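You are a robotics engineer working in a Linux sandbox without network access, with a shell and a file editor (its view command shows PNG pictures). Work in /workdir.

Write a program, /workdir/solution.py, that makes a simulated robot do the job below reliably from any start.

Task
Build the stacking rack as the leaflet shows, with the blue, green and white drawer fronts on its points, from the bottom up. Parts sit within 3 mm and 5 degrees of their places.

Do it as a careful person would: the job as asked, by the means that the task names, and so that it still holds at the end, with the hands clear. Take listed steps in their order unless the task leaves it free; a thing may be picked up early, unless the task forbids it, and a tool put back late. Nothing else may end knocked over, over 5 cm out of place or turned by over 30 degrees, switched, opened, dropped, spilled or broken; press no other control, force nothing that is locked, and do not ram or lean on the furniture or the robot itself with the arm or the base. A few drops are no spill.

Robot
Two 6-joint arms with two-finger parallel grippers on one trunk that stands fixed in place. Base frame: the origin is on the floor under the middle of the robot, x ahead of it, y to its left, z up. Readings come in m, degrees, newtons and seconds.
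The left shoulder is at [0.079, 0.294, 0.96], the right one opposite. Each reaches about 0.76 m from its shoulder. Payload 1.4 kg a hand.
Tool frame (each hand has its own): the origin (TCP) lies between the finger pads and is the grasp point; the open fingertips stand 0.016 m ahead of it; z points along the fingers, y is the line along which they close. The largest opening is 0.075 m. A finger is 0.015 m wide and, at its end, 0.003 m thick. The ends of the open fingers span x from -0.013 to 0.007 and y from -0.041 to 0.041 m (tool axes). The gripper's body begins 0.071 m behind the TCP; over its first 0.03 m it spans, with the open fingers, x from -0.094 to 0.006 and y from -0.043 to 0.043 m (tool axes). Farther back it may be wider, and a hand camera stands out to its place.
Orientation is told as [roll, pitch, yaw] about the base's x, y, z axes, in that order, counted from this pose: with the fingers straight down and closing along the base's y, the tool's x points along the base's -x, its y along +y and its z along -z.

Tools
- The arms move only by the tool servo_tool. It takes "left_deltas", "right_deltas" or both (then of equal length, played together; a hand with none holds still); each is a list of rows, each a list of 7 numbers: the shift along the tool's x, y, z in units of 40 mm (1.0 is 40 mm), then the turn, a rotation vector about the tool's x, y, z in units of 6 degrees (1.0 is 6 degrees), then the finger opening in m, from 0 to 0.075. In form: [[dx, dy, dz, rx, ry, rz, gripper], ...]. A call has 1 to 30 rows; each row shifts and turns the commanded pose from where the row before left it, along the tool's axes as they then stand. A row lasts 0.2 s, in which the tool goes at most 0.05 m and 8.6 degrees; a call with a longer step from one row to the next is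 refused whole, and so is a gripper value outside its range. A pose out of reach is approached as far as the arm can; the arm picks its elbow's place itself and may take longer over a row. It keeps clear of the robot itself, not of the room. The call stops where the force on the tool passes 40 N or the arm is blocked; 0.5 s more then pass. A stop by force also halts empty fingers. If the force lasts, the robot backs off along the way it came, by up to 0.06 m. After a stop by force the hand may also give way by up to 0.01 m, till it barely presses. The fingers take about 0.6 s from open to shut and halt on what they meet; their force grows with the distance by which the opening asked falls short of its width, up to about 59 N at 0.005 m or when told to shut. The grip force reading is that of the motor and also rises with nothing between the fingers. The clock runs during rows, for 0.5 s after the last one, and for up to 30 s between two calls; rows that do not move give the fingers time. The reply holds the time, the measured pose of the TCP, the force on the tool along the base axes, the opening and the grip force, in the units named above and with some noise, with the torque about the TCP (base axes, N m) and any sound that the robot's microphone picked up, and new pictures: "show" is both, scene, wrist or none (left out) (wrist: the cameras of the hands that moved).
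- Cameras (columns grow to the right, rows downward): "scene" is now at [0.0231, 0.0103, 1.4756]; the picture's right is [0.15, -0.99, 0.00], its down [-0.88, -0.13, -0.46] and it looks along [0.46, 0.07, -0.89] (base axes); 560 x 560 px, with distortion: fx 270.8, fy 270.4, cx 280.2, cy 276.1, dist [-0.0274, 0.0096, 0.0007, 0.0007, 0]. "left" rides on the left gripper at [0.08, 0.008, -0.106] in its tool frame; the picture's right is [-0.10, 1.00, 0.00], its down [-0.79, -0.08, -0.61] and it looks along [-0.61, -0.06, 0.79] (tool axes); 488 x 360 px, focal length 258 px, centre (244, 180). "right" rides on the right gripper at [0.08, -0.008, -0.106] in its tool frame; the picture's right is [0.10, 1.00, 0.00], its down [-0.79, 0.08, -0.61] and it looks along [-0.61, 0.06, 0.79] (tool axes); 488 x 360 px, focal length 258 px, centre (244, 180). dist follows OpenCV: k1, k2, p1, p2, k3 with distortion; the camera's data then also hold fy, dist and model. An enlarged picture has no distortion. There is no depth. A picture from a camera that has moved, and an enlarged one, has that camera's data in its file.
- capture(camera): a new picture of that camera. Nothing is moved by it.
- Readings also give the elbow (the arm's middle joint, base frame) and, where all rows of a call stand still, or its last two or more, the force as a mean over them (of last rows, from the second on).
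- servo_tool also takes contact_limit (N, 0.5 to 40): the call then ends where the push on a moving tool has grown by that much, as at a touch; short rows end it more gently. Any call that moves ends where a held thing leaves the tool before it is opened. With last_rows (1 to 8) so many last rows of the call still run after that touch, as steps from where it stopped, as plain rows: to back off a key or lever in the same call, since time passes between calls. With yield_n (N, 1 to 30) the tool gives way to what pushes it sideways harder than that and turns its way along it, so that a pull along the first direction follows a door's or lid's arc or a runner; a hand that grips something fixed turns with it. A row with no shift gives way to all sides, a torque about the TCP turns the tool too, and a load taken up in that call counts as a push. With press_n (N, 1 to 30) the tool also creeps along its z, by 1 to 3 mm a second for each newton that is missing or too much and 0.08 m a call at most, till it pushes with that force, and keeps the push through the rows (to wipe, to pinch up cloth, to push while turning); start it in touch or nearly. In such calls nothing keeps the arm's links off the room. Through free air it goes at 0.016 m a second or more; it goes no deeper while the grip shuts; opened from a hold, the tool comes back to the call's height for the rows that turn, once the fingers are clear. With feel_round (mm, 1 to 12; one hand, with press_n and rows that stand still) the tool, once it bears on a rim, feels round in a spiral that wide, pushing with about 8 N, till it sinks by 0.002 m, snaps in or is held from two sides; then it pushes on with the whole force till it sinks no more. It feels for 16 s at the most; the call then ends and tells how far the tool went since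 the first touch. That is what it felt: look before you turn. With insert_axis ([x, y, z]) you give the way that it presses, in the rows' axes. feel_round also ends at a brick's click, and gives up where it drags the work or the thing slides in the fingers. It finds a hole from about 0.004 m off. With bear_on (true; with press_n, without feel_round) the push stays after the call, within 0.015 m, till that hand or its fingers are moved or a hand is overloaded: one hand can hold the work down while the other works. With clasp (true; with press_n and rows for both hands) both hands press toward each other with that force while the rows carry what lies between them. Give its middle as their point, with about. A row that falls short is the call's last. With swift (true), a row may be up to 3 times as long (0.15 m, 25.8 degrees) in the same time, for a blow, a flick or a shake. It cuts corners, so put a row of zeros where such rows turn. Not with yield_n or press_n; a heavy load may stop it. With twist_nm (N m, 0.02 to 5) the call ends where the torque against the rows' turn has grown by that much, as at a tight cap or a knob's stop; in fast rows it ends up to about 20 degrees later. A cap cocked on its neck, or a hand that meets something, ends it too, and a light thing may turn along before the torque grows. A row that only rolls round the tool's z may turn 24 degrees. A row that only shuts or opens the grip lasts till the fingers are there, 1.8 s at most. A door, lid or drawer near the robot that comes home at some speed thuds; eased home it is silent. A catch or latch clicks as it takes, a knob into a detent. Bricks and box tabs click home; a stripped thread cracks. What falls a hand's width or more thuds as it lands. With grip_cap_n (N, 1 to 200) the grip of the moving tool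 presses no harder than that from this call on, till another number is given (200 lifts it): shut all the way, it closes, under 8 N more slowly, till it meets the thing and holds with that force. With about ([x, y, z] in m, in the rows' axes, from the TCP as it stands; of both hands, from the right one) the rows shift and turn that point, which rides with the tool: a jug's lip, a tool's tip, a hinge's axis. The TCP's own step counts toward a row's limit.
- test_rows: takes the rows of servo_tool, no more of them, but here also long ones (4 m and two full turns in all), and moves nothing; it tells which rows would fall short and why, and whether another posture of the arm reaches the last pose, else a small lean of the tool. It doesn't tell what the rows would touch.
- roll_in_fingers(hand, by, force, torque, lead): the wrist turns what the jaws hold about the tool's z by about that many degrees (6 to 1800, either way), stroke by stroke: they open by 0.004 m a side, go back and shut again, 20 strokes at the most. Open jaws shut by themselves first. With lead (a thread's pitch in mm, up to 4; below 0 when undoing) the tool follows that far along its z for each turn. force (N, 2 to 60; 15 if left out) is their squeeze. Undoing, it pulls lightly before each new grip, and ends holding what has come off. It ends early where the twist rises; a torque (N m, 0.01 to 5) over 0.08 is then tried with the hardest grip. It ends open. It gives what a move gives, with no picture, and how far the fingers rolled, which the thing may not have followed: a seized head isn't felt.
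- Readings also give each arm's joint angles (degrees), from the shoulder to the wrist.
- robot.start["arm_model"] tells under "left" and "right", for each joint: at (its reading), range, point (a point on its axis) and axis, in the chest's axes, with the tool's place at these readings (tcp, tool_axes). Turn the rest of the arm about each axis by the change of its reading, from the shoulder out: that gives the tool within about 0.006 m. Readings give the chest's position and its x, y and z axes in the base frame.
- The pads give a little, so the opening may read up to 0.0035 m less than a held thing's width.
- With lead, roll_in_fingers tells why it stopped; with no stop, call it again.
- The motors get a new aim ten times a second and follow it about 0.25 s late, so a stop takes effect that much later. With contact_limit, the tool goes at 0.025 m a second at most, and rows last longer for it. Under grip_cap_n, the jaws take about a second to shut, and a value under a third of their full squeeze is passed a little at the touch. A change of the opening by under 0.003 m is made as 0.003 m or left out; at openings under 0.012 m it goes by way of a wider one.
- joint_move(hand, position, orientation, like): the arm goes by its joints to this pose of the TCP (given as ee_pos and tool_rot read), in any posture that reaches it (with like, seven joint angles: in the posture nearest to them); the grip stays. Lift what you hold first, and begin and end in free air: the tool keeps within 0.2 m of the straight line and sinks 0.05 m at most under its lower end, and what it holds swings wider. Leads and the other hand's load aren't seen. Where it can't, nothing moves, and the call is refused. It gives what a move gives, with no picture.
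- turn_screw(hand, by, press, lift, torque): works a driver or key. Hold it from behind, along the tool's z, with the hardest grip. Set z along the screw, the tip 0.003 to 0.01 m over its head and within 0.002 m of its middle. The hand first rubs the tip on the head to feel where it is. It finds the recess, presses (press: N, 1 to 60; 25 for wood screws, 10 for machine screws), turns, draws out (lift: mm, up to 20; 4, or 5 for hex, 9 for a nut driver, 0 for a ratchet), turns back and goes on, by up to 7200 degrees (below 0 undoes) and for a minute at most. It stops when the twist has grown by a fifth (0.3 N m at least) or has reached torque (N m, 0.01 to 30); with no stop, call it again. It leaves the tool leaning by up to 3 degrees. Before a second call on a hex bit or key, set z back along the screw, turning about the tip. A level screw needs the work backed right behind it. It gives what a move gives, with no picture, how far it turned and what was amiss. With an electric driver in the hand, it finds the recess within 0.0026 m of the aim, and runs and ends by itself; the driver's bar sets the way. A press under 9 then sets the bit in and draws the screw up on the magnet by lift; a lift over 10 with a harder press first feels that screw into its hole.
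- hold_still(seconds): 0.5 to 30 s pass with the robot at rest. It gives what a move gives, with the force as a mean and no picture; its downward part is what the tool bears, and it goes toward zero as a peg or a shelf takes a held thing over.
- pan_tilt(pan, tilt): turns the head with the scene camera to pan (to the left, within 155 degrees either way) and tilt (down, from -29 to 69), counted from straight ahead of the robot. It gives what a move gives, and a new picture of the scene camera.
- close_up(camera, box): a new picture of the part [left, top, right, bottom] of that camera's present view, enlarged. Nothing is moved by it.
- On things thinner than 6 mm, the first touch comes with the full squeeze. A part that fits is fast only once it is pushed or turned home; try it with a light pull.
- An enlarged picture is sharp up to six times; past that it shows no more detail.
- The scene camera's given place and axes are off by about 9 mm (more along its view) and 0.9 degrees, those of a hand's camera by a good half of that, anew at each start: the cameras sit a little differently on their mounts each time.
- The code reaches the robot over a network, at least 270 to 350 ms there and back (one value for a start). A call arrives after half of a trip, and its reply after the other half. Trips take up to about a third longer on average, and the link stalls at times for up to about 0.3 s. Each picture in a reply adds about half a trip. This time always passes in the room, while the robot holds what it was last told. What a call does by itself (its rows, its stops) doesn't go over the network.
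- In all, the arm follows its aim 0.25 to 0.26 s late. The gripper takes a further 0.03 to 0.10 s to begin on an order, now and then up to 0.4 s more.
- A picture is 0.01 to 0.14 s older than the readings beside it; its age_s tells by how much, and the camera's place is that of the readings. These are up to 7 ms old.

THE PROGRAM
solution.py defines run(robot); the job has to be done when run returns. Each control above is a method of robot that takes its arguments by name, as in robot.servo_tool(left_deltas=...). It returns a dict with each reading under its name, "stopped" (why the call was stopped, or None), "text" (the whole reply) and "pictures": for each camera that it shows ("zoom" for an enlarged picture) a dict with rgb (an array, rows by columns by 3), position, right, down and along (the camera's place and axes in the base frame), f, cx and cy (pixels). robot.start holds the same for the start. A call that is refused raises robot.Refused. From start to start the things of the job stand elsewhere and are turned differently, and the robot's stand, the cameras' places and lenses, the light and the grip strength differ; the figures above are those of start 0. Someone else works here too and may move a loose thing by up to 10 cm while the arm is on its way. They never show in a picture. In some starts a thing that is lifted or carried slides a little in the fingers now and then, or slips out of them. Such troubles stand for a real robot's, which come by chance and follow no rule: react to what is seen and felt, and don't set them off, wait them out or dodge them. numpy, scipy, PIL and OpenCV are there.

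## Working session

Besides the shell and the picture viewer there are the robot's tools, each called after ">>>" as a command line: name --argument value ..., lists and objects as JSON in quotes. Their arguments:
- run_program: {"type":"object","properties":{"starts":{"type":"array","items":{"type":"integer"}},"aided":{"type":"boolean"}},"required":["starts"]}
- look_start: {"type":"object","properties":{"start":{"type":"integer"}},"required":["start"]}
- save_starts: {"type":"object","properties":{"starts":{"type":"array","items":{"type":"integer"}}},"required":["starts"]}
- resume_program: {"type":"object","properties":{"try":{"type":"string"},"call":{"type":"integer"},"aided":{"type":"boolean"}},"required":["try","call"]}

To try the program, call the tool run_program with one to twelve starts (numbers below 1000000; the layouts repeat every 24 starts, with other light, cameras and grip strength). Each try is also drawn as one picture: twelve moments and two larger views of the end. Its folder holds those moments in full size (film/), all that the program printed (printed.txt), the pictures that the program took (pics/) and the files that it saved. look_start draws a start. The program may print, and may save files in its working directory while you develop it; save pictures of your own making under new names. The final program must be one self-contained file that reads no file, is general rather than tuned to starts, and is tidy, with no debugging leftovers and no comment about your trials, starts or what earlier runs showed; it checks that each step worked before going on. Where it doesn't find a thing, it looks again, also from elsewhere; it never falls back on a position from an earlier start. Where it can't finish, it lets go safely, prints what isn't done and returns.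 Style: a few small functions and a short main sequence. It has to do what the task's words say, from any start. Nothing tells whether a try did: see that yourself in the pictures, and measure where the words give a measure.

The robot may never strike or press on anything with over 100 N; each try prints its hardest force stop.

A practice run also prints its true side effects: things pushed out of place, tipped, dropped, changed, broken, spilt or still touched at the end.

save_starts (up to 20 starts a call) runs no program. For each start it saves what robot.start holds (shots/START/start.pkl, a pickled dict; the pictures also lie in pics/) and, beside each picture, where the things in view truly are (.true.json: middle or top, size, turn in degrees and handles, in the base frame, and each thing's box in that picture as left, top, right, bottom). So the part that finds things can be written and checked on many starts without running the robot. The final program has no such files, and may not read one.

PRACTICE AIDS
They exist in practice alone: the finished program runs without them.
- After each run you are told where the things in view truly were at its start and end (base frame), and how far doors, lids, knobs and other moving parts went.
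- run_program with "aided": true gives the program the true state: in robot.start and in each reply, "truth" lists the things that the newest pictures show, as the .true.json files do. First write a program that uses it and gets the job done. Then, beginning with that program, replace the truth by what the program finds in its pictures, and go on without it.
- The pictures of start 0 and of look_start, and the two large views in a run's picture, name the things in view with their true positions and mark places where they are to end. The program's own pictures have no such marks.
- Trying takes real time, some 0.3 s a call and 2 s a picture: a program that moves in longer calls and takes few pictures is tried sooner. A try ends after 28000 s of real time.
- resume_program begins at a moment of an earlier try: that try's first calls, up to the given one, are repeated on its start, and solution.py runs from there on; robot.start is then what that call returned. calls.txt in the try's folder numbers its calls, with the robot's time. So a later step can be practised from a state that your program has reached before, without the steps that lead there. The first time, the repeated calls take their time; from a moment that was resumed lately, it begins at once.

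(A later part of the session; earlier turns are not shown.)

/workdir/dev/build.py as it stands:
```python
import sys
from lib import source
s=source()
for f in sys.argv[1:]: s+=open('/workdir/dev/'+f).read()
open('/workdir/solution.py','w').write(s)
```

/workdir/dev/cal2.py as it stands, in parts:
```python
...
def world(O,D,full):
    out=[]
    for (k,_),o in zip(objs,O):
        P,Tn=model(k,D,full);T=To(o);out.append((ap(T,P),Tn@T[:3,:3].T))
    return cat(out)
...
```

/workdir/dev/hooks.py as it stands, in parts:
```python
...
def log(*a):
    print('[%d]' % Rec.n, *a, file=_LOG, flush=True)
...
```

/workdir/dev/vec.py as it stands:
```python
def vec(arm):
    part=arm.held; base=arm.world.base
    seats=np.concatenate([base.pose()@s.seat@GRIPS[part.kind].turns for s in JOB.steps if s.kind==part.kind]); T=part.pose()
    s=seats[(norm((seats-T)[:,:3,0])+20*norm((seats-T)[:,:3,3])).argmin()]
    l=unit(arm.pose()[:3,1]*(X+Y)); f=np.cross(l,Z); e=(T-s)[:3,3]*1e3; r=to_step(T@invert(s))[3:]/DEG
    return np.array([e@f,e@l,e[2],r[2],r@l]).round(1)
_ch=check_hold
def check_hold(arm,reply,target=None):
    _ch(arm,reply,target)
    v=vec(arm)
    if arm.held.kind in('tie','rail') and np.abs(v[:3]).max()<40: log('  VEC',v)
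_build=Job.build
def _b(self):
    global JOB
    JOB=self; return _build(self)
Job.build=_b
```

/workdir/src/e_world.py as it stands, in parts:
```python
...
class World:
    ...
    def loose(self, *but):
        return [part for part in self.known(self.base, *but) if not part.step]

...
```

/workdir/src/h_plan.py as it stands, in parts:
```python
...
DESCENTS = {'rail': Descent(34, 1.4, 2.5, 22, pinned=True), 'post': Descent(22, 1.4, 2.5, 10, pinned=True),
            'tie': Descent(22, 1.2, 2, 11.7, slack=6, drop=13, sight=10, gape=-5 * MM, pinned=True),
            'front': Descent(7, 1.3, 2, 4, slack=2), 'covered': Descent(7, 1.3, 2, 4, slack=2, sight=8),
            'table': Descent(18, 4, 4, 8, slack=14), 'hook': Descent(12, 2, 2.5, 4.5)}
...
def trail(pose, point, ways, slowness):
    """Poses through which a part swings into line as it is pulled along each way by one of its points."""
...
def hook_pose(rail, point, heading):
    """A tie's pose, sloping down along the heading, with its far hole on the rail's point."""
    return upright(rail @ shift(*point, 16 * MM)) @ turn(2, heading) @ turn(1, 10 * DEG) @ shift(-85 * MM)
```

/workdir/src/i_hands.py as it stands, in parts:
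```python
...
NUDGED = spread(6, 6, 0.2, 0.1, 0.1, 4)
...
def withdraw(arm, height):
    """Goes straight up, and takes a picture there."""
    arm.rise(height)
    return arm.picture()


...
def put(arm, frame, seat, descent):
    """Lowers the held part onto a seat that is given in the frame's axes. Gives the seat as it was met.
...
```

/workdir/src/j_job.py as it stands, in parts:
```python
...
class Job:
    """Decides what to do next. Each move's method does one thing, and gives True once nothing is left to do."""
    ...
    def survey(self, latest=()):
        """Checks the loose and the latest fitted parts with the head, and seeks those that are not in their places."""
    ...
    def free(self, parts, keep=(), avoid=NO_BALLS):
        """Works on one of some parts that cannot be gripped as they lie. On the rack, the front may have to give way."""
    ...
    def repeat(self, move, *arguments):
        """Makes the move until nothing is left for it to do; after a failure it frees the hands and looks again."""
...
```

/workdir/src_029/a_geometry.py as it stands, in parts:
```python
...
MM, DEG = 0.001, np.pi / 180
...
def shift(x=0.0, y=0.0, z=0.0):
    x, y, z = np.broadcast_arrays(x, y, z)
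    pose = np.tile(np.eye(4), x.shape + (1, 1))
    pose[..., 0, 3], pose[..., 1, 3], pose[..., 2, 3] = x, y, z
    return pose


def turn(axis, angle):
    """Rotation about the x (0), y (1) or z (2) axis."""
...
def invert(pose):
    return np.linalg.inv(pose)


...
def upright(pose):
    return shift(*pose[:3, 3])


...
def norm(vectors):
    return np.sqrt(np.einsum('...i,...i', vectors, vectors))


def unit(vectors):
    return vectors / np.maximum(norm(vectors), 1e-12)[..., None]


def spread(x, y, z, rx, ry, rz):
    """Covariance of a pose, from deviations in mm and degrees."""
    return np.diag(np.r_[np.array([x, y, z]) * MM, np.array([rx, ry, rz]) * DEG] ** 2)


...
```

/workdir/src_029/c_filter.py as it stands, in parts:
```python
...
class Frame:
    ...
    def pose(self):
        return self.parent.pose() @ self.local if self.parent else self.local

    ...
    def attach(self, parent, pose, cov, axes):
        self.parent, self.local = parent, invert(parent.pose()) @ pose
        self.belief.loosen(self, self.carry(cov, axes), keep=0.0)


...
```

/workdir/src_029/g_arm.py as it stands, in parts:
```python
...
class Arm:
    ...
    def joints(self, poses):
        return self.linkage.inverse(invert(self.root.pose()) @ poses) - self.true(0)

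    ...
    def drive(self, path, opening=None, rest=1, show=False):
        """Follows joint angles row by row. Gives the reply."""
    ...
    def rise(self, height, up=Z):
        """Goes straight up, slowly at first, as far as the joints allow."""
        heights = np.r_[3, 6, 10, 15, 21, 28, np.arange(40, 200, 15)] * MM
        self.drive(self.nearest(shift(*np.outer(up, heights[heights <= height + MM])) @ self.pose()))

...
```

```bash
cd /workdir/dev; cat > exp.py <<'E'

# ---- experiment: pulls only
ANGLES=(60,110); SINKS=2.5
def truth_of(reply,kind,at):
    T=[o for o in reply.get('truth') or [] if kind in o['name']]
    o=min(T,key=lambda o:norm(np.array(o['centre'])-at),default=None)
    return o if o and norm(np.array(o['centre'])-at)<.15 else None
def pull(arm, rail, point, heading, way):
    table = arm.world.table
    hook = put(arm, rail, invert(rail.pose()) @ hook_pose(rail.pose(), point, heading), DESCENTS['hook'])
    tool = shift(z=-SINKS * MM) @ rail.pose() @ hook @ invert(arm.held.local)
    end = trail(rail.pose(), point, way, 0.16)[-1]; u=unit(way); at=rail.pose()[:3,3]
    start=(rail.pose()@shift(*point))[:3,3]; o0=None
    S=np.linspace(0,1,2+int(norm(way)/(6*MM)))
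    for k in range(0,len(S),3):
        r=arm.drive(arm.joints(shift(*np.outer(way,S[k:k+3]))@tool),show=True,rest=0)
        o=truth_of(r,'rail',at); t=truth_of(r,'tie',arm.held.pose()[:3,3]); hole=(arm.held.pose()@shift(85*MM))[:3,3]
        s='' 
        if o:
            at=np.array(o['centre']); o0=o0 or o; a=np.radians(o['yaw']); ax=np.array([np.cos(a),np.sin(a),0])
            ps=[at+ax*.0285*g for g in(1,-1)]; s='rail %s yaw %d tilt %d z %s'%(((at-o0['centre'])@u*1e3).round(),o['yaw'],o['tilt'],o['foot_top_z'])
        if t: s+=' tie tilt %s z %s'%(t['tilt'],t['foot_top_z'])
        log('PULL %.0f'%(S[k:k+3][-1]*norm(way)*1e3),'hole %.0f z %.1f'%((hole-start)@u*1e3,(hole[2]-table.pose()[2,3])*1e3),s)
    rail.attach(table, end, spread(4, 4, 0.1, 0.05, 0.05, 15), upright(end @ shift(*point)))
    rail.misses = 2
    arm.rise(0.055); Job.pulled=True
_w=Job.ways_to_pull
def ways(self,rail,scene):
    for w in _w(self,rail,scene):
        a=np.degrees(np.arccos(unit(w[3])@rail.pose()[:3,0]*np.sign(w[2][0])))
        if ANGLES[0]<a<ANGLES[1] and norm(w[3])>.09: yield w
Job.ways_to_pull=ways; Job.pulled=False
def once(self):
    if Job.pulled: return True
    rails=[p for p in self.world.loose() if p.kind=='rail']
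    self.free([max(rails,key=lambda p:min(norm(p.pose()[:2,3]-a.linkage.hub[:2]) for a in self.arms))])
def _b(self):
    global JOB
    JOB=self; self.repeat(lambda:once(self)); self.survey()
Job.build=_b
E
python3 build.py hooks.py full.py vec.py exp.py
```

```text
(no output)
```

>>> run_program --starts '[249,250,242]' --aided true

```text
start 249: the program ran to its end; ended at 174 s after 78 calls; force stops 0; side effects: none; picture: runs/031_start249/film.png
truly, at the start (base frame, m): rack base middle [0.519, 0.113, 0.764], turned -81.0 degrees; pointed rail middle [0.3, -0.081, 0.751], turned 3.0 degrees; pointed rail middle [0.365, -0.046, 0.751], turned 8.0 degrees; blue slab front middle [0.465, 0.417, 0.761], turned -91.0 degrees; rack post middle [0.371, -0.256, 0.785], turned -119.0 degrees; rack post middle [0.415, -0.236, 0.785], turned -79.0 degrees; rack post middle [0.5, -0.143, 0.785], turned -86.0 degrees; rack post middle [0.63, -0.194, 0.785], turned -80.0 degrees; pointed rail middle [0.43, -0.117, 0.751], turned -4.0 degrees; pointed rail middle [0.759, 0.069, 0.751], turned 142.0 degrees; green slab front middle [0.614, 0.417, 0.761], turned -106.0 degrees; rack post middle [0.317, -0.244, 0.785], turned -127.0 degrees; rack post middle [0.469, -0.23, 0.785], turned -114.0 degrees; rack post middle [0.543, -0.226, 0.785], turned -74.0 degrees; rack post middle [0.513, -0.291, 0.785], turned -91.0 degrees; pointed rail middle [0.63, -0.096, 0.751], turned 89.0 degrees
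truly, at the end (base frame, m): rack base middle [0.519, 0.113, 0.764], turned -81.0 degrees; pointed rail middle [0.3, -0.081, 0.751], turned 3.0 degrees; pointed rail middle [0.365, -0.046, 0.751], turned 8.0 degrees; blue slab front middle [0.465, 0.417, 0.761], turned -91.0 degrees; rack post middle [0.371, -0.256, 0.785], turned -119.0 degrees; rack post middle [0.415, -0.236, 0.785], turned -79.0 degrees; rack post middle [0.5, -0.143, 0.785], turned -86.0 degrees; rack post middle [0.63, -0.194, 0.785], turned -80.0 degrees; pointed rail middle [0.43, -0.117, 0.751], turned -4.0 degrees; pointed rail middle [0.725, 0.099, 0.751], turned 156.0 degrees; green slab front middle [0.614, 0.417, 0.761], turned -106.0 degrees; rack post middle [0.317, -0.244, 0.785], turned -127.0 degrees; rack post middle [0.469, -0.23, 0.785], turned -114.0 degrees; rack post middle [0.543, -0.226, 0.785], turned -74.0 degrees; rack post middle [0.513, -0.291, 0.785], turned -91.0 degrees; pointed rail middle [0.63, -0.096, 0.751], turned 89.0 degrees
[78] Not fitted: rail, rail, blue front, post, post, post, post, rail, rail

start 250: the program ran to its end; ended at 168 s after 71 calls; force stops 0; side effects: none; picture: runs/031_start250/film.png
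truly, at the start (base frame, m): rack base middle [0.508, 0.174, 0.764], turned -85.0 degrees; pointed rail middle [0.307, -0.048, 0.751], turned 179.0 degrees; pointed rail middle [0.484, -0.426, 0.751], turned -102.0 degrees; blue slab front middle [0.477, 0.497, 0.761], turned -87.0 degrees; rack post middle [0.322, -0.236, 0.785], turned -106.0 degrees; rack post middle [0.393, -0.145, 0.785], turned -54.0 degrees; rack post middle [0.57, -0.193, 0.785], turned -92.0 degrees; rack post middle [0.491, -0.236, 0.785], turned -102.0 degrees; pointed rail middle [0.442, -0.11, 0.751], turned 0.0 degrees; pointed rail middle [0.777, -0.149, 0.751], turned -158.0 degrees; green slab front middle [0.595, 0.493, 0.761], turned -90.0 degrees; rack post middle [0.324, -0.294, 0.785], turned -84.0 degrees; rack post middle [0.517, -0.189, 0.785], turned -73.0 degrees; rack post middle [0.436, -0.268, 0.785], turned -88.0 degrees; rack post middle [0.628, -0.205, 0.785], turned -103.0 degrees; pointed rail middle [0.534, -0.057, 0.751], turned -150.0 degrees
truly, at the end (base frame, m): rack base middle [0.508, 0.174, 0.764], turned -85.0 degrees; pointed rail middle [0.307, -0.048, 0.751], turned 179.0 degrees; pointed rail middle [0.484, -0.426, 0.751], turned -102.0 degrees; blue slab front middle [0.477, 0.497, 0.761], turned -87.0 degrees; rack post middle [0.322, -0.236, 0.785], turned -106.0 degrees; rack post middle [0.393, -0.145, 0.785], turned -54.0 degrees; rack post middle [0.57, -0.193, 0.785], turned -92.0 degrees; rack post middle [0.491, -0.236, 0.785], turned -102.0 degrees; pointed rail middle [0.442, -0.11, 0.751], turned 0.0 degrees; pointed rail middle [0.701, -0.167, 0.751], turned -139.0 degrees; green slab front middle [0.595, 0.493, 0.761], turned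 -90.0 degrees; rack post middle [0.324, -0.294, 0.785], turned -84.0 degrees; rack post middle [0.517, -0.189, 0.785], turned -73.0 degrees; rack post middle [0.436, -0.268, 0.785], turned -88.0 degrees; rack post middle [0.628, -0.205, 0.785], turned -103.0 degrees; pointed rail middle [0.534, -0.057, 0.751], turned -150.0 degrees
[71] Not fitted: rail, rail, blue front, post, post, post, post, rail, rail

start 242: the program ran to its end; ended at 178 s after 96 calls; force stops 0; side effects: none; picture: runs/031_start242/film.png
truly, at the start (base frame, m): rack base middle [0.51, 0.265, 0.764], turned -91.0 degrees; pointed rail middle [0.337, -0.011, 0.751], turned -1.0 degrees; pointed rail middle [0.441, 0.049, 0.751], turned 13.0 degrees; blue slab front middle [0.472, 0.554, 0.761], turned -89.0 degrees; rack post middle [0.451, -0.067, 0.785], turned -107.0 degrees; rack post middle [0.376, -0.139, 0.785], turned -107.0 degrees; rack post middle [0.46, -0.132, 0.785], turned -86.0 degrees; rack post middle [0.602, -0.062, 0.785], turned -119.0 degrees; pointed rail middle [0.702, 0.044, 0.751], turned -6.0 degrees; pointed rail middle [0.503, 0.033, 0.751], turned 2.0 degrees; green slab front middle [0.623, 0.575, 0.761], turned -86.0 degrees; rack post middle [0.297, -0.127, 0.785], turned -103.0 degrees; rack post middle [0.426, -0.243, 0.785], turned -69.0 degrees; rack post middle [0.626, -0.135, 0.785], turned -101.0 degrees; rack post middle [0.536, -0.208, 0.785], turned -67.0 degrees; pointed rail middle [0.613, 0.054, 0.751], turned -1.0 degrees
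truly, at the end (base frame, m): rack base middle [0.51, 0.265, 0.764], turned -91.0 degrees; pointed rail middle [0.337, -0.011, 0.751], turned -1.0 degrees; pointed rail middle [0.441, 0.049, 0.751], turned 13.0 degrees; blue slab front middle [0.472, 0.554, 0.761], turned -89.0 degrees; rack post middle [0.451, -0.067, 0.785], turned -107.0 degrees; rack post middle [0.376, -0.139, 0.785], turned -107.0 degrees; rack post middle [0.46, -0.132, 0.785], turned -86.0 degrees; rack post middle [0.602, -0.062, 0.785], turned -119.0 degrees; pointed rail middle [0.702, 0.044, 0.751], turned -6.0 degrees; pointed rail middle [0.503, 0.033, 0.751], turned 2.0 degrees; green slab front middle [0.623, 0.575, 0.761], turned -86.0 degrees; rack post middle [0.297, -0.127, 0.785], turned -103.0 degrees; rack post middle [0.426, -0.243, 0.785], turned -69.0 degrees; rack post middle [0.626, -0.135, 0.785], turned -101.0 degrees; rack post middle [0.536, -0.208, 0.785], turned -67.0 degrees; pointed rail middle [0.639, 0.103, 0.751], turned -1.0 degrees
[33] the rail is not where it was expected.
[42] a rail is out of reach.
[96] Giving up: the work makes no headway.
[96] Not fitted: rail, rail, blue front, post, post, post, post, rail, rail
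```

```bash
cd /workdir/runs; for d in 031*; do echo $d; grep "PULL\|>> clasp\|ADOPT\|!!" $d/dev.log | cut -c1-130; done
```

```text
031_start242
[30] >> clasp left ra6 cost 1.9 skew 1 pitch 42 at [0.62 0.05 0.74] grip [-36.   0.  19.] head -0 t=81
[33] !! Trouble: the rail is not where it was expected.
[42] >> ADOPT ra6 0.91/68 table [0.65 0.1  0.74] tilt 0
[42] !! Trouble: a rail is out of reach.
[48] !! Trouble: a rail is out of reach.
[54] !! Trouble: a rail is out of reach.
[60] !! Trouble: a rail is out of reach.
[66] !! Trouble: a rail is out of reach.
[72] !! Trouble: a rail is out of reach.
[78] !! Trouble: a rail is out of reach.
[84] !! Trouble: a rail is out of reach.
[90] !! Trouble: a rail is out of reach.
[96] !! Trouble: a rail is out of reach.
[96] !! Giving up: the work makes no headway.
[96] !! Not fitted: rail, rail, blue front, post, post, post, post, rail, rail, green front, post, post, post, post, rail, rail, w
031_start249
[30] >> clasp left ti4 cost 4.0 skew 0 pitch 42 at [0.35 0.16 0.74] grip [-78.   0.  19.] head -0 t=78
[47] PULL 12 hole 174 z 44.4 rail 0.0 yaw 146 tilt 0 z [0.74, 0.762]
[48] PULL 30 hole 192 z 43.1 rail 14.0 yaw 150 tilt 0 z [0.74, 0.762]
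[49] PULL 47 hole 210 z 43.5 rail 28.0 yaw 153 tilt 0 z [0.74, 0.762]
[50] PULL 65 hole 227 z 43.9 rail 38.0 yaw 155 tilt 0 z [0.74, 0.762]
[51] PULL 83 hole 250 z 39.2 rail 39.0 yaw 156 tilt 0 z [0.74, 0.762]
[52] PULL 101 hole 268 z 39.6 rail 39.0 yaw 156 tilt 0 z [0.74, 0.762]
[53] PULL 119 hole 286 z 39.5 rail 39.0 yaw 156 tilt 0 z [0.74, 0.762]
[54] PULL 136 hole 303 z 40.2 rail 39.0 yaw 156 tilt 0 z [0.74, 0.762]
[55] PULL 154 hole 320 z 39.8 rail 39.0 yaw 156 tilt 0 z [0.74, 0.762]
[56] PULL 160 hole 326 z 39.6 rail 39.0 yaw 156 tilt 0 z [0.74, 0.762]
[72] >> ADOPT ra7 0.89/64 table [0.72 0.11 0.74] tilt 0
[78] !! Not fitted: rail, rail, blue front, post, post, post, post, rail, rail, green front, post, post, post, post, rail, rail, w
031_start250
[31] >> clasp right ti4 cost 2.0 skew 0 pitch 42 at [0.35 0.16 0.74] grip [-78.   0.  19.] head 0 t=84
[45] PULL 12 hole 8 z 11.9 rail 0.0 yaw -153 tilt 0 z [0.74, 0.762]
[46] PULL 29 hole 28 z 10.6 rail 15.0 yaw -148 tilt 0 z [0.74, 0.762]
[47] PULL 47 hole 44 z 10.3 rail 29.0 yaw -146 tilt 0 z [0.74, 0.762]
[48] PULL 65 hole 61 z 11.0 rail 42.0 yaw -143 tilt 0 z [0.74, 0.762]
[49] PULL 82 hole 77 z 11.7 rail 57.0 yaw -141 tilt 0 z [0.74, 0.762]
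[50] PULL 100 hole 96 z 12.9 rail 71.0 yaw -139 tilt 0 z [0.74, 0.762]
[71] !! Not fitted: rail, rail, blue front, post, post, post, post, rail, rail, green front, post, post, post, post, rail, rail, w
```

```bash
cd /workdir/dev; python3 - <<'E'
s=open('exp.py').read()
a=s.index('def pull('); b=s.index('_w=Job.ways')
s=s[:a]+'''def pull(arm, rail, point, heading, way):
    table = arm.world.table; way=unit(way)*.09; home=rail.pose()[:3,3].copy()
    for sinks in (2.5,10,10,-2,-2,18,18,2.5,6,6):
        hook = put(arm, rail, invert(rail.pose()) @ hook_pose(rail.pose(), point, heading), DESCENTS['hook'])
        w=way if (rail.pose()[:3,3]-home)@unit(way)<.045 else -way
        tool = shift(z=-sinks * MM) @ rail.pose() @ hook @ invert(arm.held.local)
        u=unit(w); at=rail.pose()[:3,3]
        r=arm.drive(arm.joints(tool[None]),show=True); o0=truth_of(r,'rail',at); out=[]
        S=np.linspace(0,1,17)[1:]
        for k in range(0,len(S),2):
            r=arm.drive(arm.joints(shift(*np.outer(w,S[k:k+2]))@tool),show=True,rest=0)
            o=truth_of(r,'rail',at); at=np.array(o['centre']); out.append('%.0f/%d'%((at-o0['centre'])@u*1e3,o['tilt']))
        r=withdraw(arm,0.04); o=truth_of(r,'rail',at)
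        log('PULL',sinks,'in' if w is way else 'out',*out,'end tilt',o['tilt'],'yaw',o0['yaw'],o['yaw'])
        if o['tilt']>20: break
        P=rail.pose(); P=shift(*(np.array(o['centre'])-o0['centre'])*[1,1,0])@P@turn(2,((o['yaw']-o0['yaw']+90)%180-90)*DEG)
        rail.attach(table,P,NUDGED/2,P); check_hold(arm,r)
    rail.misses = 2; Job.pulled=True
'''+s[b:]
open('exp.py','w').write(s)
E
python3 build.py hooks.py full.py vec.py exp.py
```

```text
(no output)
```

>>> run_program --starts '[249,250]' --aided true

```text
start 249: the program ran to its end; ended at 654 s after 322 calls; force stops 0; side effects: none; picture: runs/032_start249/film.png
truly, at the start (base frame, m): rack base middle [0.519, 0.113, 0.764], turned -81.0 degrees; pointed rail middle [0.3, -0.081, 0.751], turned 3.0 degrees; pointed rail middle [0.365, -0.046, 0.751], turned 8.0 degrees; blue slab front middle [0.465, 0.417, 0.761], turned -91.0 degrees; rack post middle [0.371, -0.256, 0.785], turned -119.0 degrees; rack post middle [0.415, -0.236, 0.785], turned -79.0 degrees; rack post middle [0.5, -0.143, 0.785], turned -86.0 degrees; rack post middle [0.63, -0.194, 0.785], turned -80.0 degrees; pointed rail middle [0.43, -0.117, 0.751], turned -4.0 degrees; pointed rail middle [0.759, 0.069, 0.751], turned 142.0 degrees; green slab front middle [0.614, 0.417, 0.761], turned -106.0 degrees; rack post middle [0.317, -0.244, 0.785], turned -127.0 degrees; rack post middle [0.469, -0.23, 0.785], turned -114.0 degrees; rack post middle [0.543, -0.226, 0.785], turned -74.0 degrees; rack post middle [0.513, -0.291, 0.785], turned -91.0 degrees; pointed rail middle [0.63, -0.096, 0.751], turned 89.0 degrees
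truly, at the end (base frame, m): rack base middle [0.519, 0.113, 0.764], turned -81.0 degrees; pointed rail middle [0.3, -0.081, 0.751], turned 3.0 degrees; pointed rail middle [0.365, -0.046, 0.751], turned 8.0 degrees; blue slab front middle [0.465, 0.417, 0.761], turned -91.0 degrees; rack post middle [0.371, -0.256, 0.785], turned -119.0 degrees; rack post middle [0.415, -0.236, 0.785], turned -79.0 degrees; rack post middle [0.5, -0.143, 0.785], turned -86.0 degrees; rack post middle [0.63, -0.194, 0.785], turned -80.0 degrees; pointed rail middle [0.43, -0.117, 0.751], turned -4.0 degrees; pointed rail middle [0.714, 0.109, 0.751], turned 178.0 degrees; green slab front middle [0.614, 0.417, 0.761], turned -106.0 degrees; rack post middle [0.317, -0.244, 0.785], turned -127.0 degrees; rack post middle [0.469, -0.23, 0.785], turned -114.0 degrees; rack post middle [0.543, -0.226, 0.785], turned -74.0 degrees; rack post middle [0.513, -0.291, 0.785], turned -91.0 degrees; pointed rail middle [0.63, -0.096, 0.751], turned 89.0 degrees
[68] the way leads out of the left arm's reach.
[122] the tie cannot be brought to its place as it is held.
[296] there is no room to put the tie down.
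[312] Giving up: the work makes no headway.
[322] Not fitted: rail, rail, blue front, post, post, post, post, rail, rail

start 250: the program ran to its end; ended at 308 s after 126 calls; force stops 0; side effects: none; picture: runs/032_start250/film.png
truly, at the start (base frame, m): rack base middle [0.508, 0.174, 0.764], turned -85.0 degrees; pointed rail middle [0.307, -0.048, 0.751], turned 179.0 degrees; pointed rail middle [0.484, -0.426, 0.751], turned -102.0 degrees; blue slab front middle [0.477, 0.497, 0.761], turned -87.0 degrees; rack post middle [0.322, -0.236, 0.785], turned -106.0 degrees; rack post middle [0.393, -0.145, 0.785], turned -54.0 degrees; rack post middle [0.57, -0.193, 0.785], turned -92.0 degrees; rack post middle [0.491, -0.236, 0.785], turned -102.0 degrees; pointed rail middle [0.442, -0.11, 0.751], turned 0.0 degrees; pointed rail middle [0.777, -0.149, 0.751], turned -158.0 degrees; green slab front middle [0.595, 0.493, 0.761], turned -90.0 degrees; rack post middle [0.324, -0.294, 0.785], turned -84.0 degrees; rack post middle [0.517, -0.189, 0.785], turned -73.0 degrees; rack post middle [0.436, -0.268, 0.785], turned -88.0 degrees; rack post middle [0.628, -0.205, 0.785], turned -103.0 degrees; pointed rail middle [0.534, -0.057, 0.751], turned -150.0 degrees
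truly, at the end (base frame, m): rack base middle [0.508, 0.174, 0.764], turned -85.0 degrees; pointed rail middle [0.307, -0.048, 0.751], turned 179.0 degrees; pointed rail middle [0.484, -0.426, 0.751], turned -102.0 degrees; blue slab front middle [0.477, 0.497, 0.761], turned -87.0 degrees; rack post middle [0.322, -0.236, 0.785], turned -106.0 degrees; rack post middle [0.393, -0.145, 0.785], turned -54.0 degrees; rack post middle [0.57, -0.193, 0.785], turned -92.0 degrees; rack post middle [0.491, -0.236, 0.785], turned -102.0 degrees; pointed rail middle [0.442, -0.11, 0.751], turned 0.0 degrees; pointed rail middle [0.703, -0.161, 0.751], turned -139.0 degrees; green slab front middle [0.595, 0.493, 0.761], turned -90.0 degrees; rack post middle [0.324, -0.294, 0.785], turned -84.0 degrees; rack post middle [0.517, -0.189, 0.785], turned -73.0 degrees; rack post middle [0.436, -0.268, 0.785], turned -88.0 degrees; rack post middle [0.628, -0.205, 0.785], turned -103.0 degrees; pointed rail middle [0.534, -0.057, 0.751], turned -150.0 degrees
[43] the right arm fell short: stopped in row 4 (right hand): the held thin
[84] the rail is not where it was expected.
[126] Not fitted: rail, rail, blue front, post, post, post, post, rail, rail
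[126] CRASH ,'rail',at); at=np.array(o['centre']); out.append('%.0f/%d'%((at-o0['c
```

```bash
cd /workdir/runs; for d in 032*; do echo $d; grep "PULL\|>> clasp\|ADOPT\|!!\|Error" $d/dev.log | cut -c1-130; done
```

```text
032_start249
[30] >> clasp left ti4 cost 4.2 skew 0 pitch 42 at [0.35 0.15 0.74] grip [-78.   0.  19.] head -0 t=78
[57] PULL 2.5 in 3/0 13/0 22/0 30/0 40/0 45/0 45/0 45/0 end tilt 0 yaw 143.0 158.0
[68] !! Trouble: the way leads out of the left arm's reach.
[84] >> ADOPT ra7 0.89/65 table [0.76 0.07 0.74] tilt 0
[84] >> clasp left ti4 cost 3.3 skew 0 pitch 48 at [0.45 0.64 0.74] grip [-80.   0.  19.] head -0 t=0
[107] PULL 2.5 in 7/0 18/0 28/0 39/0 47/0 57/0 66/0 71/0 end tilt 0 yaw 150.0 166.0
[122] PULL 10 out 9/0 19/0 30/0 40/0 52/0 62/0 71/0 82/0 end tilt 0 yaw 167.0 161.0
[122] !! Trouble: the tie cannot be brought to its place as it is held.
[138] >> clasp left ti4 cost 3.4 skew 0 pitch 48 at [0.43 0.65 0.74] grip [-80.   0.  19.] head -0 t=0
[161] PULL 2.5 in 7/0 18/0 28/0 37/0 47/0 56/0 66/0 76/0 end tilt 0 yaw 162.0 178.0
[176] PULL 10 out 0/0 0/0 0/0 0/0 0/0 0/0 0/0 0/0 end tilt 0 yaw 178.0 178.0
[191] PULL 10 out 0/0 0/0 0/0 0/0 0/0 0/0 0/0 0/0 end tilt 0 yaw 178.0 178.0
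[206] PULL -2 out 0/0 0/0 0/0 0/0 0/0 0/0 0/0 0/0 end tilt 0 yaw 178.0 178.0
[221] PULL -2 out 0/0 0/0 0/0 0/0 0/0 0/0 0/0 0/0 end tilt 0 yaw 178.0 178.0
[236] PULL 18 out 0/0 0/0 0/0 0/0 0/0 0/0 0/0 0/0 end tilt 0 yaw 178.0 178.0
[251] PULL 18 out 0/0 0/0 0/0 0/0 0/0 0/0 0/0 0/0 end tilt 0 yaw 178.0 178.0
[266] PULL 2.5 out 0/0 0/0 0/0 0/0 0/0 0/0 0/0 0/0 end tilt 0 yaw 178.0 178.0
[281] PULL 6 out 0/0 0/0 0/0 0/0 0/0 0/0 0/0 0/0 end tilt 0 yaw 178.0 178.0
[296] PULL 6 out 0/0 0/0 0/0 0/0 0/0 0/0 0/0 0/0 end tilt 0 yaw 178.0 178.0
[296] !! Trouble: there is no room to put the tie down.
[298] !! Trouble: there is no room to put the tie down.
[300] !! Trouble: there is no room to put the tie down.
[302] !! Trouble: there is no room to put the tie down.
[304] !! Trouble: there is no room to put the tie down.
[306] !! Trouble: there is no room to put the tie down.
[308] !! Trouble: there is no room to put the tie down.
[310] !! Trouble: there is no room to put the tie down.
[312] !! Trouble: there is no room to put the tie down.
[312] !! Giving up: the work makes no headway.
[322] !! Not fitted: rail, rail, blue front, post, post, post, post, rail, rail, green front, post, post, post, post, rail, rail, 
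032_start250
[31] >> clasp right ti4 cost 2.0 skew 0 pitch 42 at [0.35 0.15 0.74] grip [-78.   0.  19.] head 0 t=84
[43] !! Trouble: the right arm fell short: stopped in row 4 (right hand): the held thing left the tool; the commanded pose is now 
[53] >> ADOPT ti4 0.87/57 table [0.34 0.14 0.74] tilt 0
[53] >> clasp right ti4 cost 2.2 skew 0 pitch 42 at [0.34 0.14 0.74] grip [-78.   0.  19.] head 0 t=0
[80] PULL 2.5 in 7/0 17/0 25/0 35/0 43/0 54/0 63/0 72/0 end tilt 0 yaw -158.0 -138.0
[84] !! Trouble: the rail is not where it was expected.
[101] >> clasp right ti4 cost 14.3 skew 0 pitch 48 at [0.37 0.02 0.74] grip [-80.   0.  19.] head 0 t=0
[126] !! Not fitted: rail, rail, blue front, post, post, post, post, rail, rail, green front, post, post, post, post, rail, rail, 
TypeError: 'NoneType' object is not subscriptable
[126] !! CRASH ,'rail',at); at=np.array(o['centre']); out.append('%.0f/%d'%((at-o0['centre'])@u*1e3,o['tilt']))
TypeError: 'NoneType' object is not subscriptable
```

```bash
cd /workdir/dev; python3 - <<'E'
s=open('exp.py').read()
a=s.index('def pull('); b=s.index('_w=Job.ways')
s=s[:a]+'''def ticket():
    for i in range(99):
        try: _os.mkdir('/workdir/dev/tk/%d'%i); return i
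        except FileExistsError: pass
VAR=[(2.5,8),(10,0),(10,8),(20,0)][ticket()%4]
def pull(arm, rail, point, heading, way):
    table = arm.world.table; sinks,back=VAR
    hook = put(arm, rail, invert(rail.pose()) @ hook_pose(rail.pose(), point, heading), DESCENTS['hook'])
    tool = shift(z=-sinks * MM) @ rail.pose() @ hook @ invert(arm.held.local)
    u=unit(way); at=rail.pose()[:3,3]
    r=arm.drive(arm.joints(tool[None]),show=True); o0=truth_of(r,'rail',at); out=[]
    for k in range(0,int(norm(way)/MM)-10,24):
        S=(k+np.array([6,12,18,24]+[24-back/2,24-back]*bool(back)))*MM
        r=arm.drive(arm.joints(shift(*np.outer(u,S))@tool),show=True,rest=0)
        o=truth_of(r,'rail',at); t=truth_of(r,'tie',arm.held.pose()[:3,3])
        if o: at=np.array(o['centre']); out.append('%.0f/%d/%d'%((at-o0['centre'])@u*1e3,o['yaw'],o['tilt']))
        if t: out.append('(%s %s)'%(t['tilt'],t['foot_top_z']))
        out.append('z%.1f'%((arm.held.pose()[2,3]-table.pose()[2,3])*1e3))
    log('PULL',VAR,o0['yaw'],*out)
    arm.rise(0.05); rail.misses = 2; Job.pulled=True
'''+s[b:]
open('exp.py','w').write(s)
E
rm -rf tk; mkdir tk; python3 build.py hooks.py full.py vec.py exp.py
```

```text
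(no output)
```

>>> run_program --starts '[249,273,297,321]' --aided true

```text
start 249: the program ran to its end; ended at 166 s after 74 calls; force stops 0; side effects: none; picture: runs/033_start249/film.png
truly, at the start (base frame, m): rack base middle [0.519, 0.113, 0.764], turned -81.0 degrees; pointed rail middle [0.3, -0.081, 0.751], turned 3.0 degrees; pointed rail middle [0.365, -0.046, 0.751], turned 8.0 degrees; blue slab front middle [0.465, 0.417, 0.761], turned -91.0 degrees; rack post middle [0.371, -0.256, 0.785], turned -119.0 degrees; rack post middle [0.415, -0.236, 0.785], turned -79.0 degrees; rack post middle [0.5, -0.143, 0.785], turned -86.0 degrees; rack post middle [0.63, -0.194, 0.785], turned -80.0 degrees; pointed rail middle [0.43, -0.117, 0.751], turned -4.0 degrees; pointed rail middle [0.759, 0.069, 0.751], turned 142.0 degrees; green slab front middle [0.614, 0.417, 0.761], turned -106.0 degrees; rack post middle [0.317, -0.244, 0.785], turned -127.0 degrees; rack post middle [0.469, -0.23, 0.785], turned -114.0 degrees; rack post middle [0.543, -0.226, 0.785], turned -74.0 degrees; rack post middle [0.513, -0.291, 0.785], turned -91.0 degrees; pointed rail middle [0.63, -0.096, 0.751], turned 89.0 degrees
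truly, at the end (base frame, m): rack base middle [0.519, 0.113, 0.764], turned -81.0 degrees; pointed rail middle [0.3, -0.081, 0.751], turned 3.0 degrees; pointed rail middle [0.365, -0.046, 0.751], turned 8.0 degrees; blue slab front middle [0.465, 0.417, 0.761], turned -91.0 degrees; rack post middle [0.371, -0.256, 0.785], turned -119.0 degrees; rack post middle [0.415, -0.236, 0.785], turned -79.0 degrees; rack post middle [0.5, -0.143, 0.785], turned -86.0 degrees; rack post middle [0.63, -0.194, 0.785], turned -80.0 degrees; pointed rail middle [0.43, -0.117, 0.751], turned -4.0 degrees; pointed rail middle [0.708, 0.117, 0.751], turned 160.0 degrees; green slab front middle [0.614, 0.417, 0.761], turned -106.0 degrees; rack post middle [0.317, -0.244, 0.785], turned -127.0 degrees; rack post middle [0.469, -0.23, 0.785], turned -114.0 degrees; rack post middle [0.543, -0.226, 0.785], turned -74.0 degrees; rack post middle [0.513, -0.291, 0.785], turned -91.0 degrees; pointed rail middle [0.63, -0.096, 0.751], turned 89.0 degrees
[74] Not fitted: rail, rail, blue front, post, post, post, post, rail, rail

start 273: the program ran to its end; ended at 184 s after 83 calls; force stops 0; side effects: none; picture: runs/033_start273/film.png
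truly, at the start (base frame, m): rack base middle [0.519, 0.113, 0.764], turned -81.0 degrees; pointed rail middle [0.3, -0.081, 0.751], turned 3.0 degrees; pointed rail middle [0.365, -0.046, 0.751], turned 8.0 degrees; blue slab front middle [0.465, 0.417, 0.761], turned -91.0 degrees; rack post middle [0.371, -0.256, 0.785], turned -119.0 degrees; rack post middle [0.415, -0.236, 0.785], turned -79.0 degrees; rack post middle [0.5, -0.143, 0.785], turned -86.0 degrees; rack post middle [0.63, -0.194, 0.785], turned -80.0 degrees; pointed rail middle [0.43, -0.117, 0.751], turned -4.0 degrees; pointed rail middle [0.759, 0.069, 0.751], turned 142.0 degrees; green slab front middle [0.614, 0.417, 0.761], turned -106.0 degrees; rack post middle [0.317, -0.244, 0.785], turned -127.0 degrees; rack post middle [0.469, -0.23, 0.785], turned -114.0 degrees; rack post middle [0.543, -0.226, 0.785], turned -74.0 degrees; rack post middle [0.513, -0.291, 0.785], turned -91.0 degrees; pointed rail middle [0.63, -0.096, 0.751], turned 89.0 degrees
truly, at the end (base frame, m): rack base middle [0.519, 0.113, 0.764], turned -81.0 degrees; pointed rail middle [0.3, -0.081, 0.751], turned 3.0 degrees; pointed rail middle [0.365, -0.046, 0.751], turned 8.0 degrees; blue slab front middle [0.465, 0.417, 0.761], turned -91.0 degrees; rack post middle [0.371, -0.256, 0.785], turned -119.0 degrees; rack post middle [0.415, -0.236, 0.785], turned -79.0 degrees; rack post middle [0.5, -0.143, 0.785], turned -86.0 degrees; rack post middle [0.63, -0.194, 0.785], turned -80.0 degrees; pointed rail middle [0.43, -0.117, 0.751], turned -4.0 degrees; pointed rail middle [0.753, 0.071, 0.751], turned 145.0 degrees; green slab front middle [0.614, 0.417, 0.761], turned -106.0 degrees; rack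 post middle [0.317, -0.244, 0.785], turned -127.0 degrees; rack post middle [0.469, -0.23, 0.785], turned -114.0 degrees; rack post middle [0.543, -0.226, 0.785], turned -74.0 degrees; rack post middle [0.513, -0.291, 0.785], turned -91.0 degrees; pointed rail middle [0.63, -0.096, 0.751], turned 89.0 degrees
[83] Not fitted: rail, rail, blue front, post, post, post, post, rail, rail

start 297: the program ran to its end; ended at 167 s after 74 calls; force stops 0; side effects: none; picture: runs/033_start297/film.png
truly, at the start (base frame, m): rack base middle [0.519, 0.113, 0.764], turned -81.0 degrees; pointed rail middle [0.3, -0.081, 0.751], turned 3.0 degrees; pointed rail middle [0.365, -0.046, 0.751], turned 8.0 degrees; blue slab front middle [0.465, 0.417, 0.761], turned -91.0 degrees; rack post middle [0.371, -0.256, 0.785], turned -119.0 degrees; rack post middle [0.415, -0.236, 0.785], turned -79.0 degrees; rack post middle [0.5, -0.143, 0.785], turned -86.0 degrees; rack post middle [0.63, -0.194, 0.785], turned -80.0 degrees; pointed rail middle [0.43, -0.117, 0.751], turned -4.0 degrees; pointed rail middle [0.759, 0.069, 0.751], turned 142.0 degrees; green slab front middle [0.614, 0.417, 0.761], turned -106.0 degrees; rack post middle [0.317, -0.244, 0.785], turned -127.0 degrees; rack post middle [0.469, -0.23, 0.785], turned -114.0 degrees; rack post middle [0.543, -0.226, 0.785], turned -74.0 degrees; rack post middle [0.513, -0.291, 0.785], turned -91.0 degrees; pointed rail middle [0.63, -0.096, 0.751], turned 89.0 degrees
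truly, at the end (base frame, m): rack base middle [0.519, 0.113, 0.764], turned -81.0 degrees; pointed rail middle [0.3, -0.081, 0.751], turned 3.0 degrees; pointed rail middle [0.365, -0.046, 0.751], turned 8.0 degrees; blue slab front middle [0.465, 0.417, 0.761], turned -91.0 degrees; rack post middle [0.371, -0.256, 0.785], turned -119.0 degrees; rack post middle [0.415, -0.236, 0.785], turned -79.0 degrees; rack post middle [0.5, -0.143, 0.785], turned -86.0 degrees; rack post middle [0.63, -0.194, 0.785], turned -80.0 degrees; pointed rail middle [0.43, -0.117, 0.751], turned -4.0 degrees; pointed rail middle [0.736, 0.088, 0.751], turned 151.0 degrees; green slab front middle [0.614, 0.417, 0.761], turned -106.0 degrees; rack post middle [0.317, -0.244, 0.785], turned -127.0 degrees; rack post middle [0.469, -0.23, 0.785], turned -114.0 degrees; rack post middle [0.543, -0.226, 0.785], turned -74.0 degrees; rack post middle [0.513, -0.291, 0.785], turned -91.0 degrees; pointed rail middle [0.63, -0.096, 0.751], turned 89.0 degrees
[74] Not fitted: rail, rail, blue front, post, post, post, post, rail, rail

start 321: the program ran to its end; ended at 205 s after 87 calls; force stops 0; side effects: none; picture: runs/033_start321/film.png
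truly, at the start (base frame, m): rack base middle [0.519, 0.113, 0.764], turned -81.0 degrees; pointed rail middle [0.3, -0.081, 0.751], turned 3.0 degrees; pointed rail middle [0.365, -0.046, 0.751], turned 8.0 degrees; blue slab front middle [0.465, 0.417, 0.761], turned -91.0 degrees; rack post middle [0.371, -0.256, 0.785], turned -119.0 degrees; rack post middle [0.415, -0.236, 0.785], turned -79.0 degrees; rack post middle [0.5, -0.143, 0.785], turned -86.0 degrees; rack post middle [0.63, -0.194, 0.785], turned -80.0 degrees; pointed rail middle [0.43, -0.117, 0.751], turned -4.0 degrees; green slab front middle [0.614, 0.417, 0.761], turned -106.0 degrees; rack post middle [0.317, -0.244, 0.785], turned -127.0 degrees; rack post middle [0.469, -0.23, 0.785], turned -114.0 degrees; rack post middle [0.543, -0.226, 0.785], turned -74.0 degrees; rack post middle [0.513, -0.291, 0.785], turned -91.0 degrees; pointed rail middle [0.63, -0.096, 0.751], turned 89.0 degrees; pointed rail middle [0.773, -0.229, 0.751], turned 126.0 degrees
truly, at the end (base frame, m): rack base middle [0.519, 0.113, 0.764], turned -81.0 degrees; pointed rail middle [0.3, -0.081, 0.751], turned 3.0 degrees; pointed rail middle [0.365, -0.046, 0.751], turned 8.0 degrees; blue slab front middle [0.465, 0.417, 0.761], turned -91.0 degrees; rack post middle [0.371, -0.256, 0.785], turned -119.0 degrees; rack post middle [0.415, -0.236, 0.785], turned -79.0 degrees; rack post middle [0.5, -0.143, 0.785], turned -86.0 degrees; rack post middle [0.63, -0.194, 0.785], turned -80.0 degrees; pointed rail middle [0.43, -0.117, 0.751], turned -4.0 degrees; pointed rail middle [0.676, 0.152, 0.751], turned 166.0 degrees; green slab front middle [0.614, 0.417, 0.761], turned -106.0 degrees; rack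 post middle [0.317, -0.244, 0.785], turned -127.0 degrees; rack post middle [0.469, -0.23, 0.785], turned -114.0 degrees; rack post middle [0.543, -0.226, 0.785], turned -74.0 degrees; rack post middle [0.513, -0.291, 0.785], turned -91.0 degrees; pointed rail middle [0.63, -0.096, 0.751], turned 89.0 degrees
[87] Not fitted: rail, rail, blue front, post, post, post, post, rail, rail
```

```bash
cd /workdir/runs; for d in 033*; do echo $d; grep "PULL\|>> clasp\|>> pull\|ADOPT\|Error" $d/dev.log | cut -c1-330; done
```

```text
033_start249
[30] >> clasp left ti4 cost 4.0 skew 0 pitch 42 at [0.35 0.16 0.74] grip [-78.   0.  19.] head -0 t=78
[52] PULL (10, 0) 143.0 13/148/0 z25.2 33/152/0 z24.3 54/156/0 z24.0 69/159/0 z25.6 69/160/0 z20.4 69/160/0 z19.0 69/160/0 z17.6
[68] >> ADOPT ra7 0.92/63 table [0.7  0.13 0.74] tilt 0
033_start273
[30] >> clasp left ti4 cost 4.0 skew 0 pitch 42 at [0.35 0.16 0.74] grip [-78.   0.  19.] head -0 t=76
[61] PULL (2.5, 8) 145.0 1/145/0 z40.9 2/145/0 z34.9 2/145/0 z34.6 2/145/0 z31.6 2/145/0 z30.8 2/145/0 z31.1 2/145/0 z31.2
033_start297
[30] >> clasp left ti4 cost 4.0 skew 0 pitch 42 at [0.35 0.16 0.74] grip [-78.   0.  19.] head -0 t=78
[52] PULL (10, 8) 142.0 7/146/0 z33.2 29/151/0 z29.8 31/151/0 z26.9 32/151/0 z25.2 32/151/0 z26.3 32/151/0 z23.8 32/151/0 z24.8
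[68] >> ADOPT ra7 0.91/68 table [0.73 0.1  0.74] tilt 0
033_start321
[30] >> clasp left wh3 cost 0.2 skew 0 pitch 18 at [0.34 0.44 0.73] grip [ 0.  0. 39.] head 90 t=80
[45] >> clasp left ti4 cost 3.4 skew 0 pitch 48 at [0.35 0.15 0.73] grip [-80.   0.  19.] head -0 t=117
[66] PULL (20, 0) 141.0 18/147/0 z14.0 39/151/0 z11.6 61/156/0 z10.6 84/160/0 z9.7 104/163/0 z10.3 121/166/0 z10.8 122/166/0 z5.7
[81] >> ADOPT ra7 0.93/65 table [0.67 0.15 0.74] tilt 0
```

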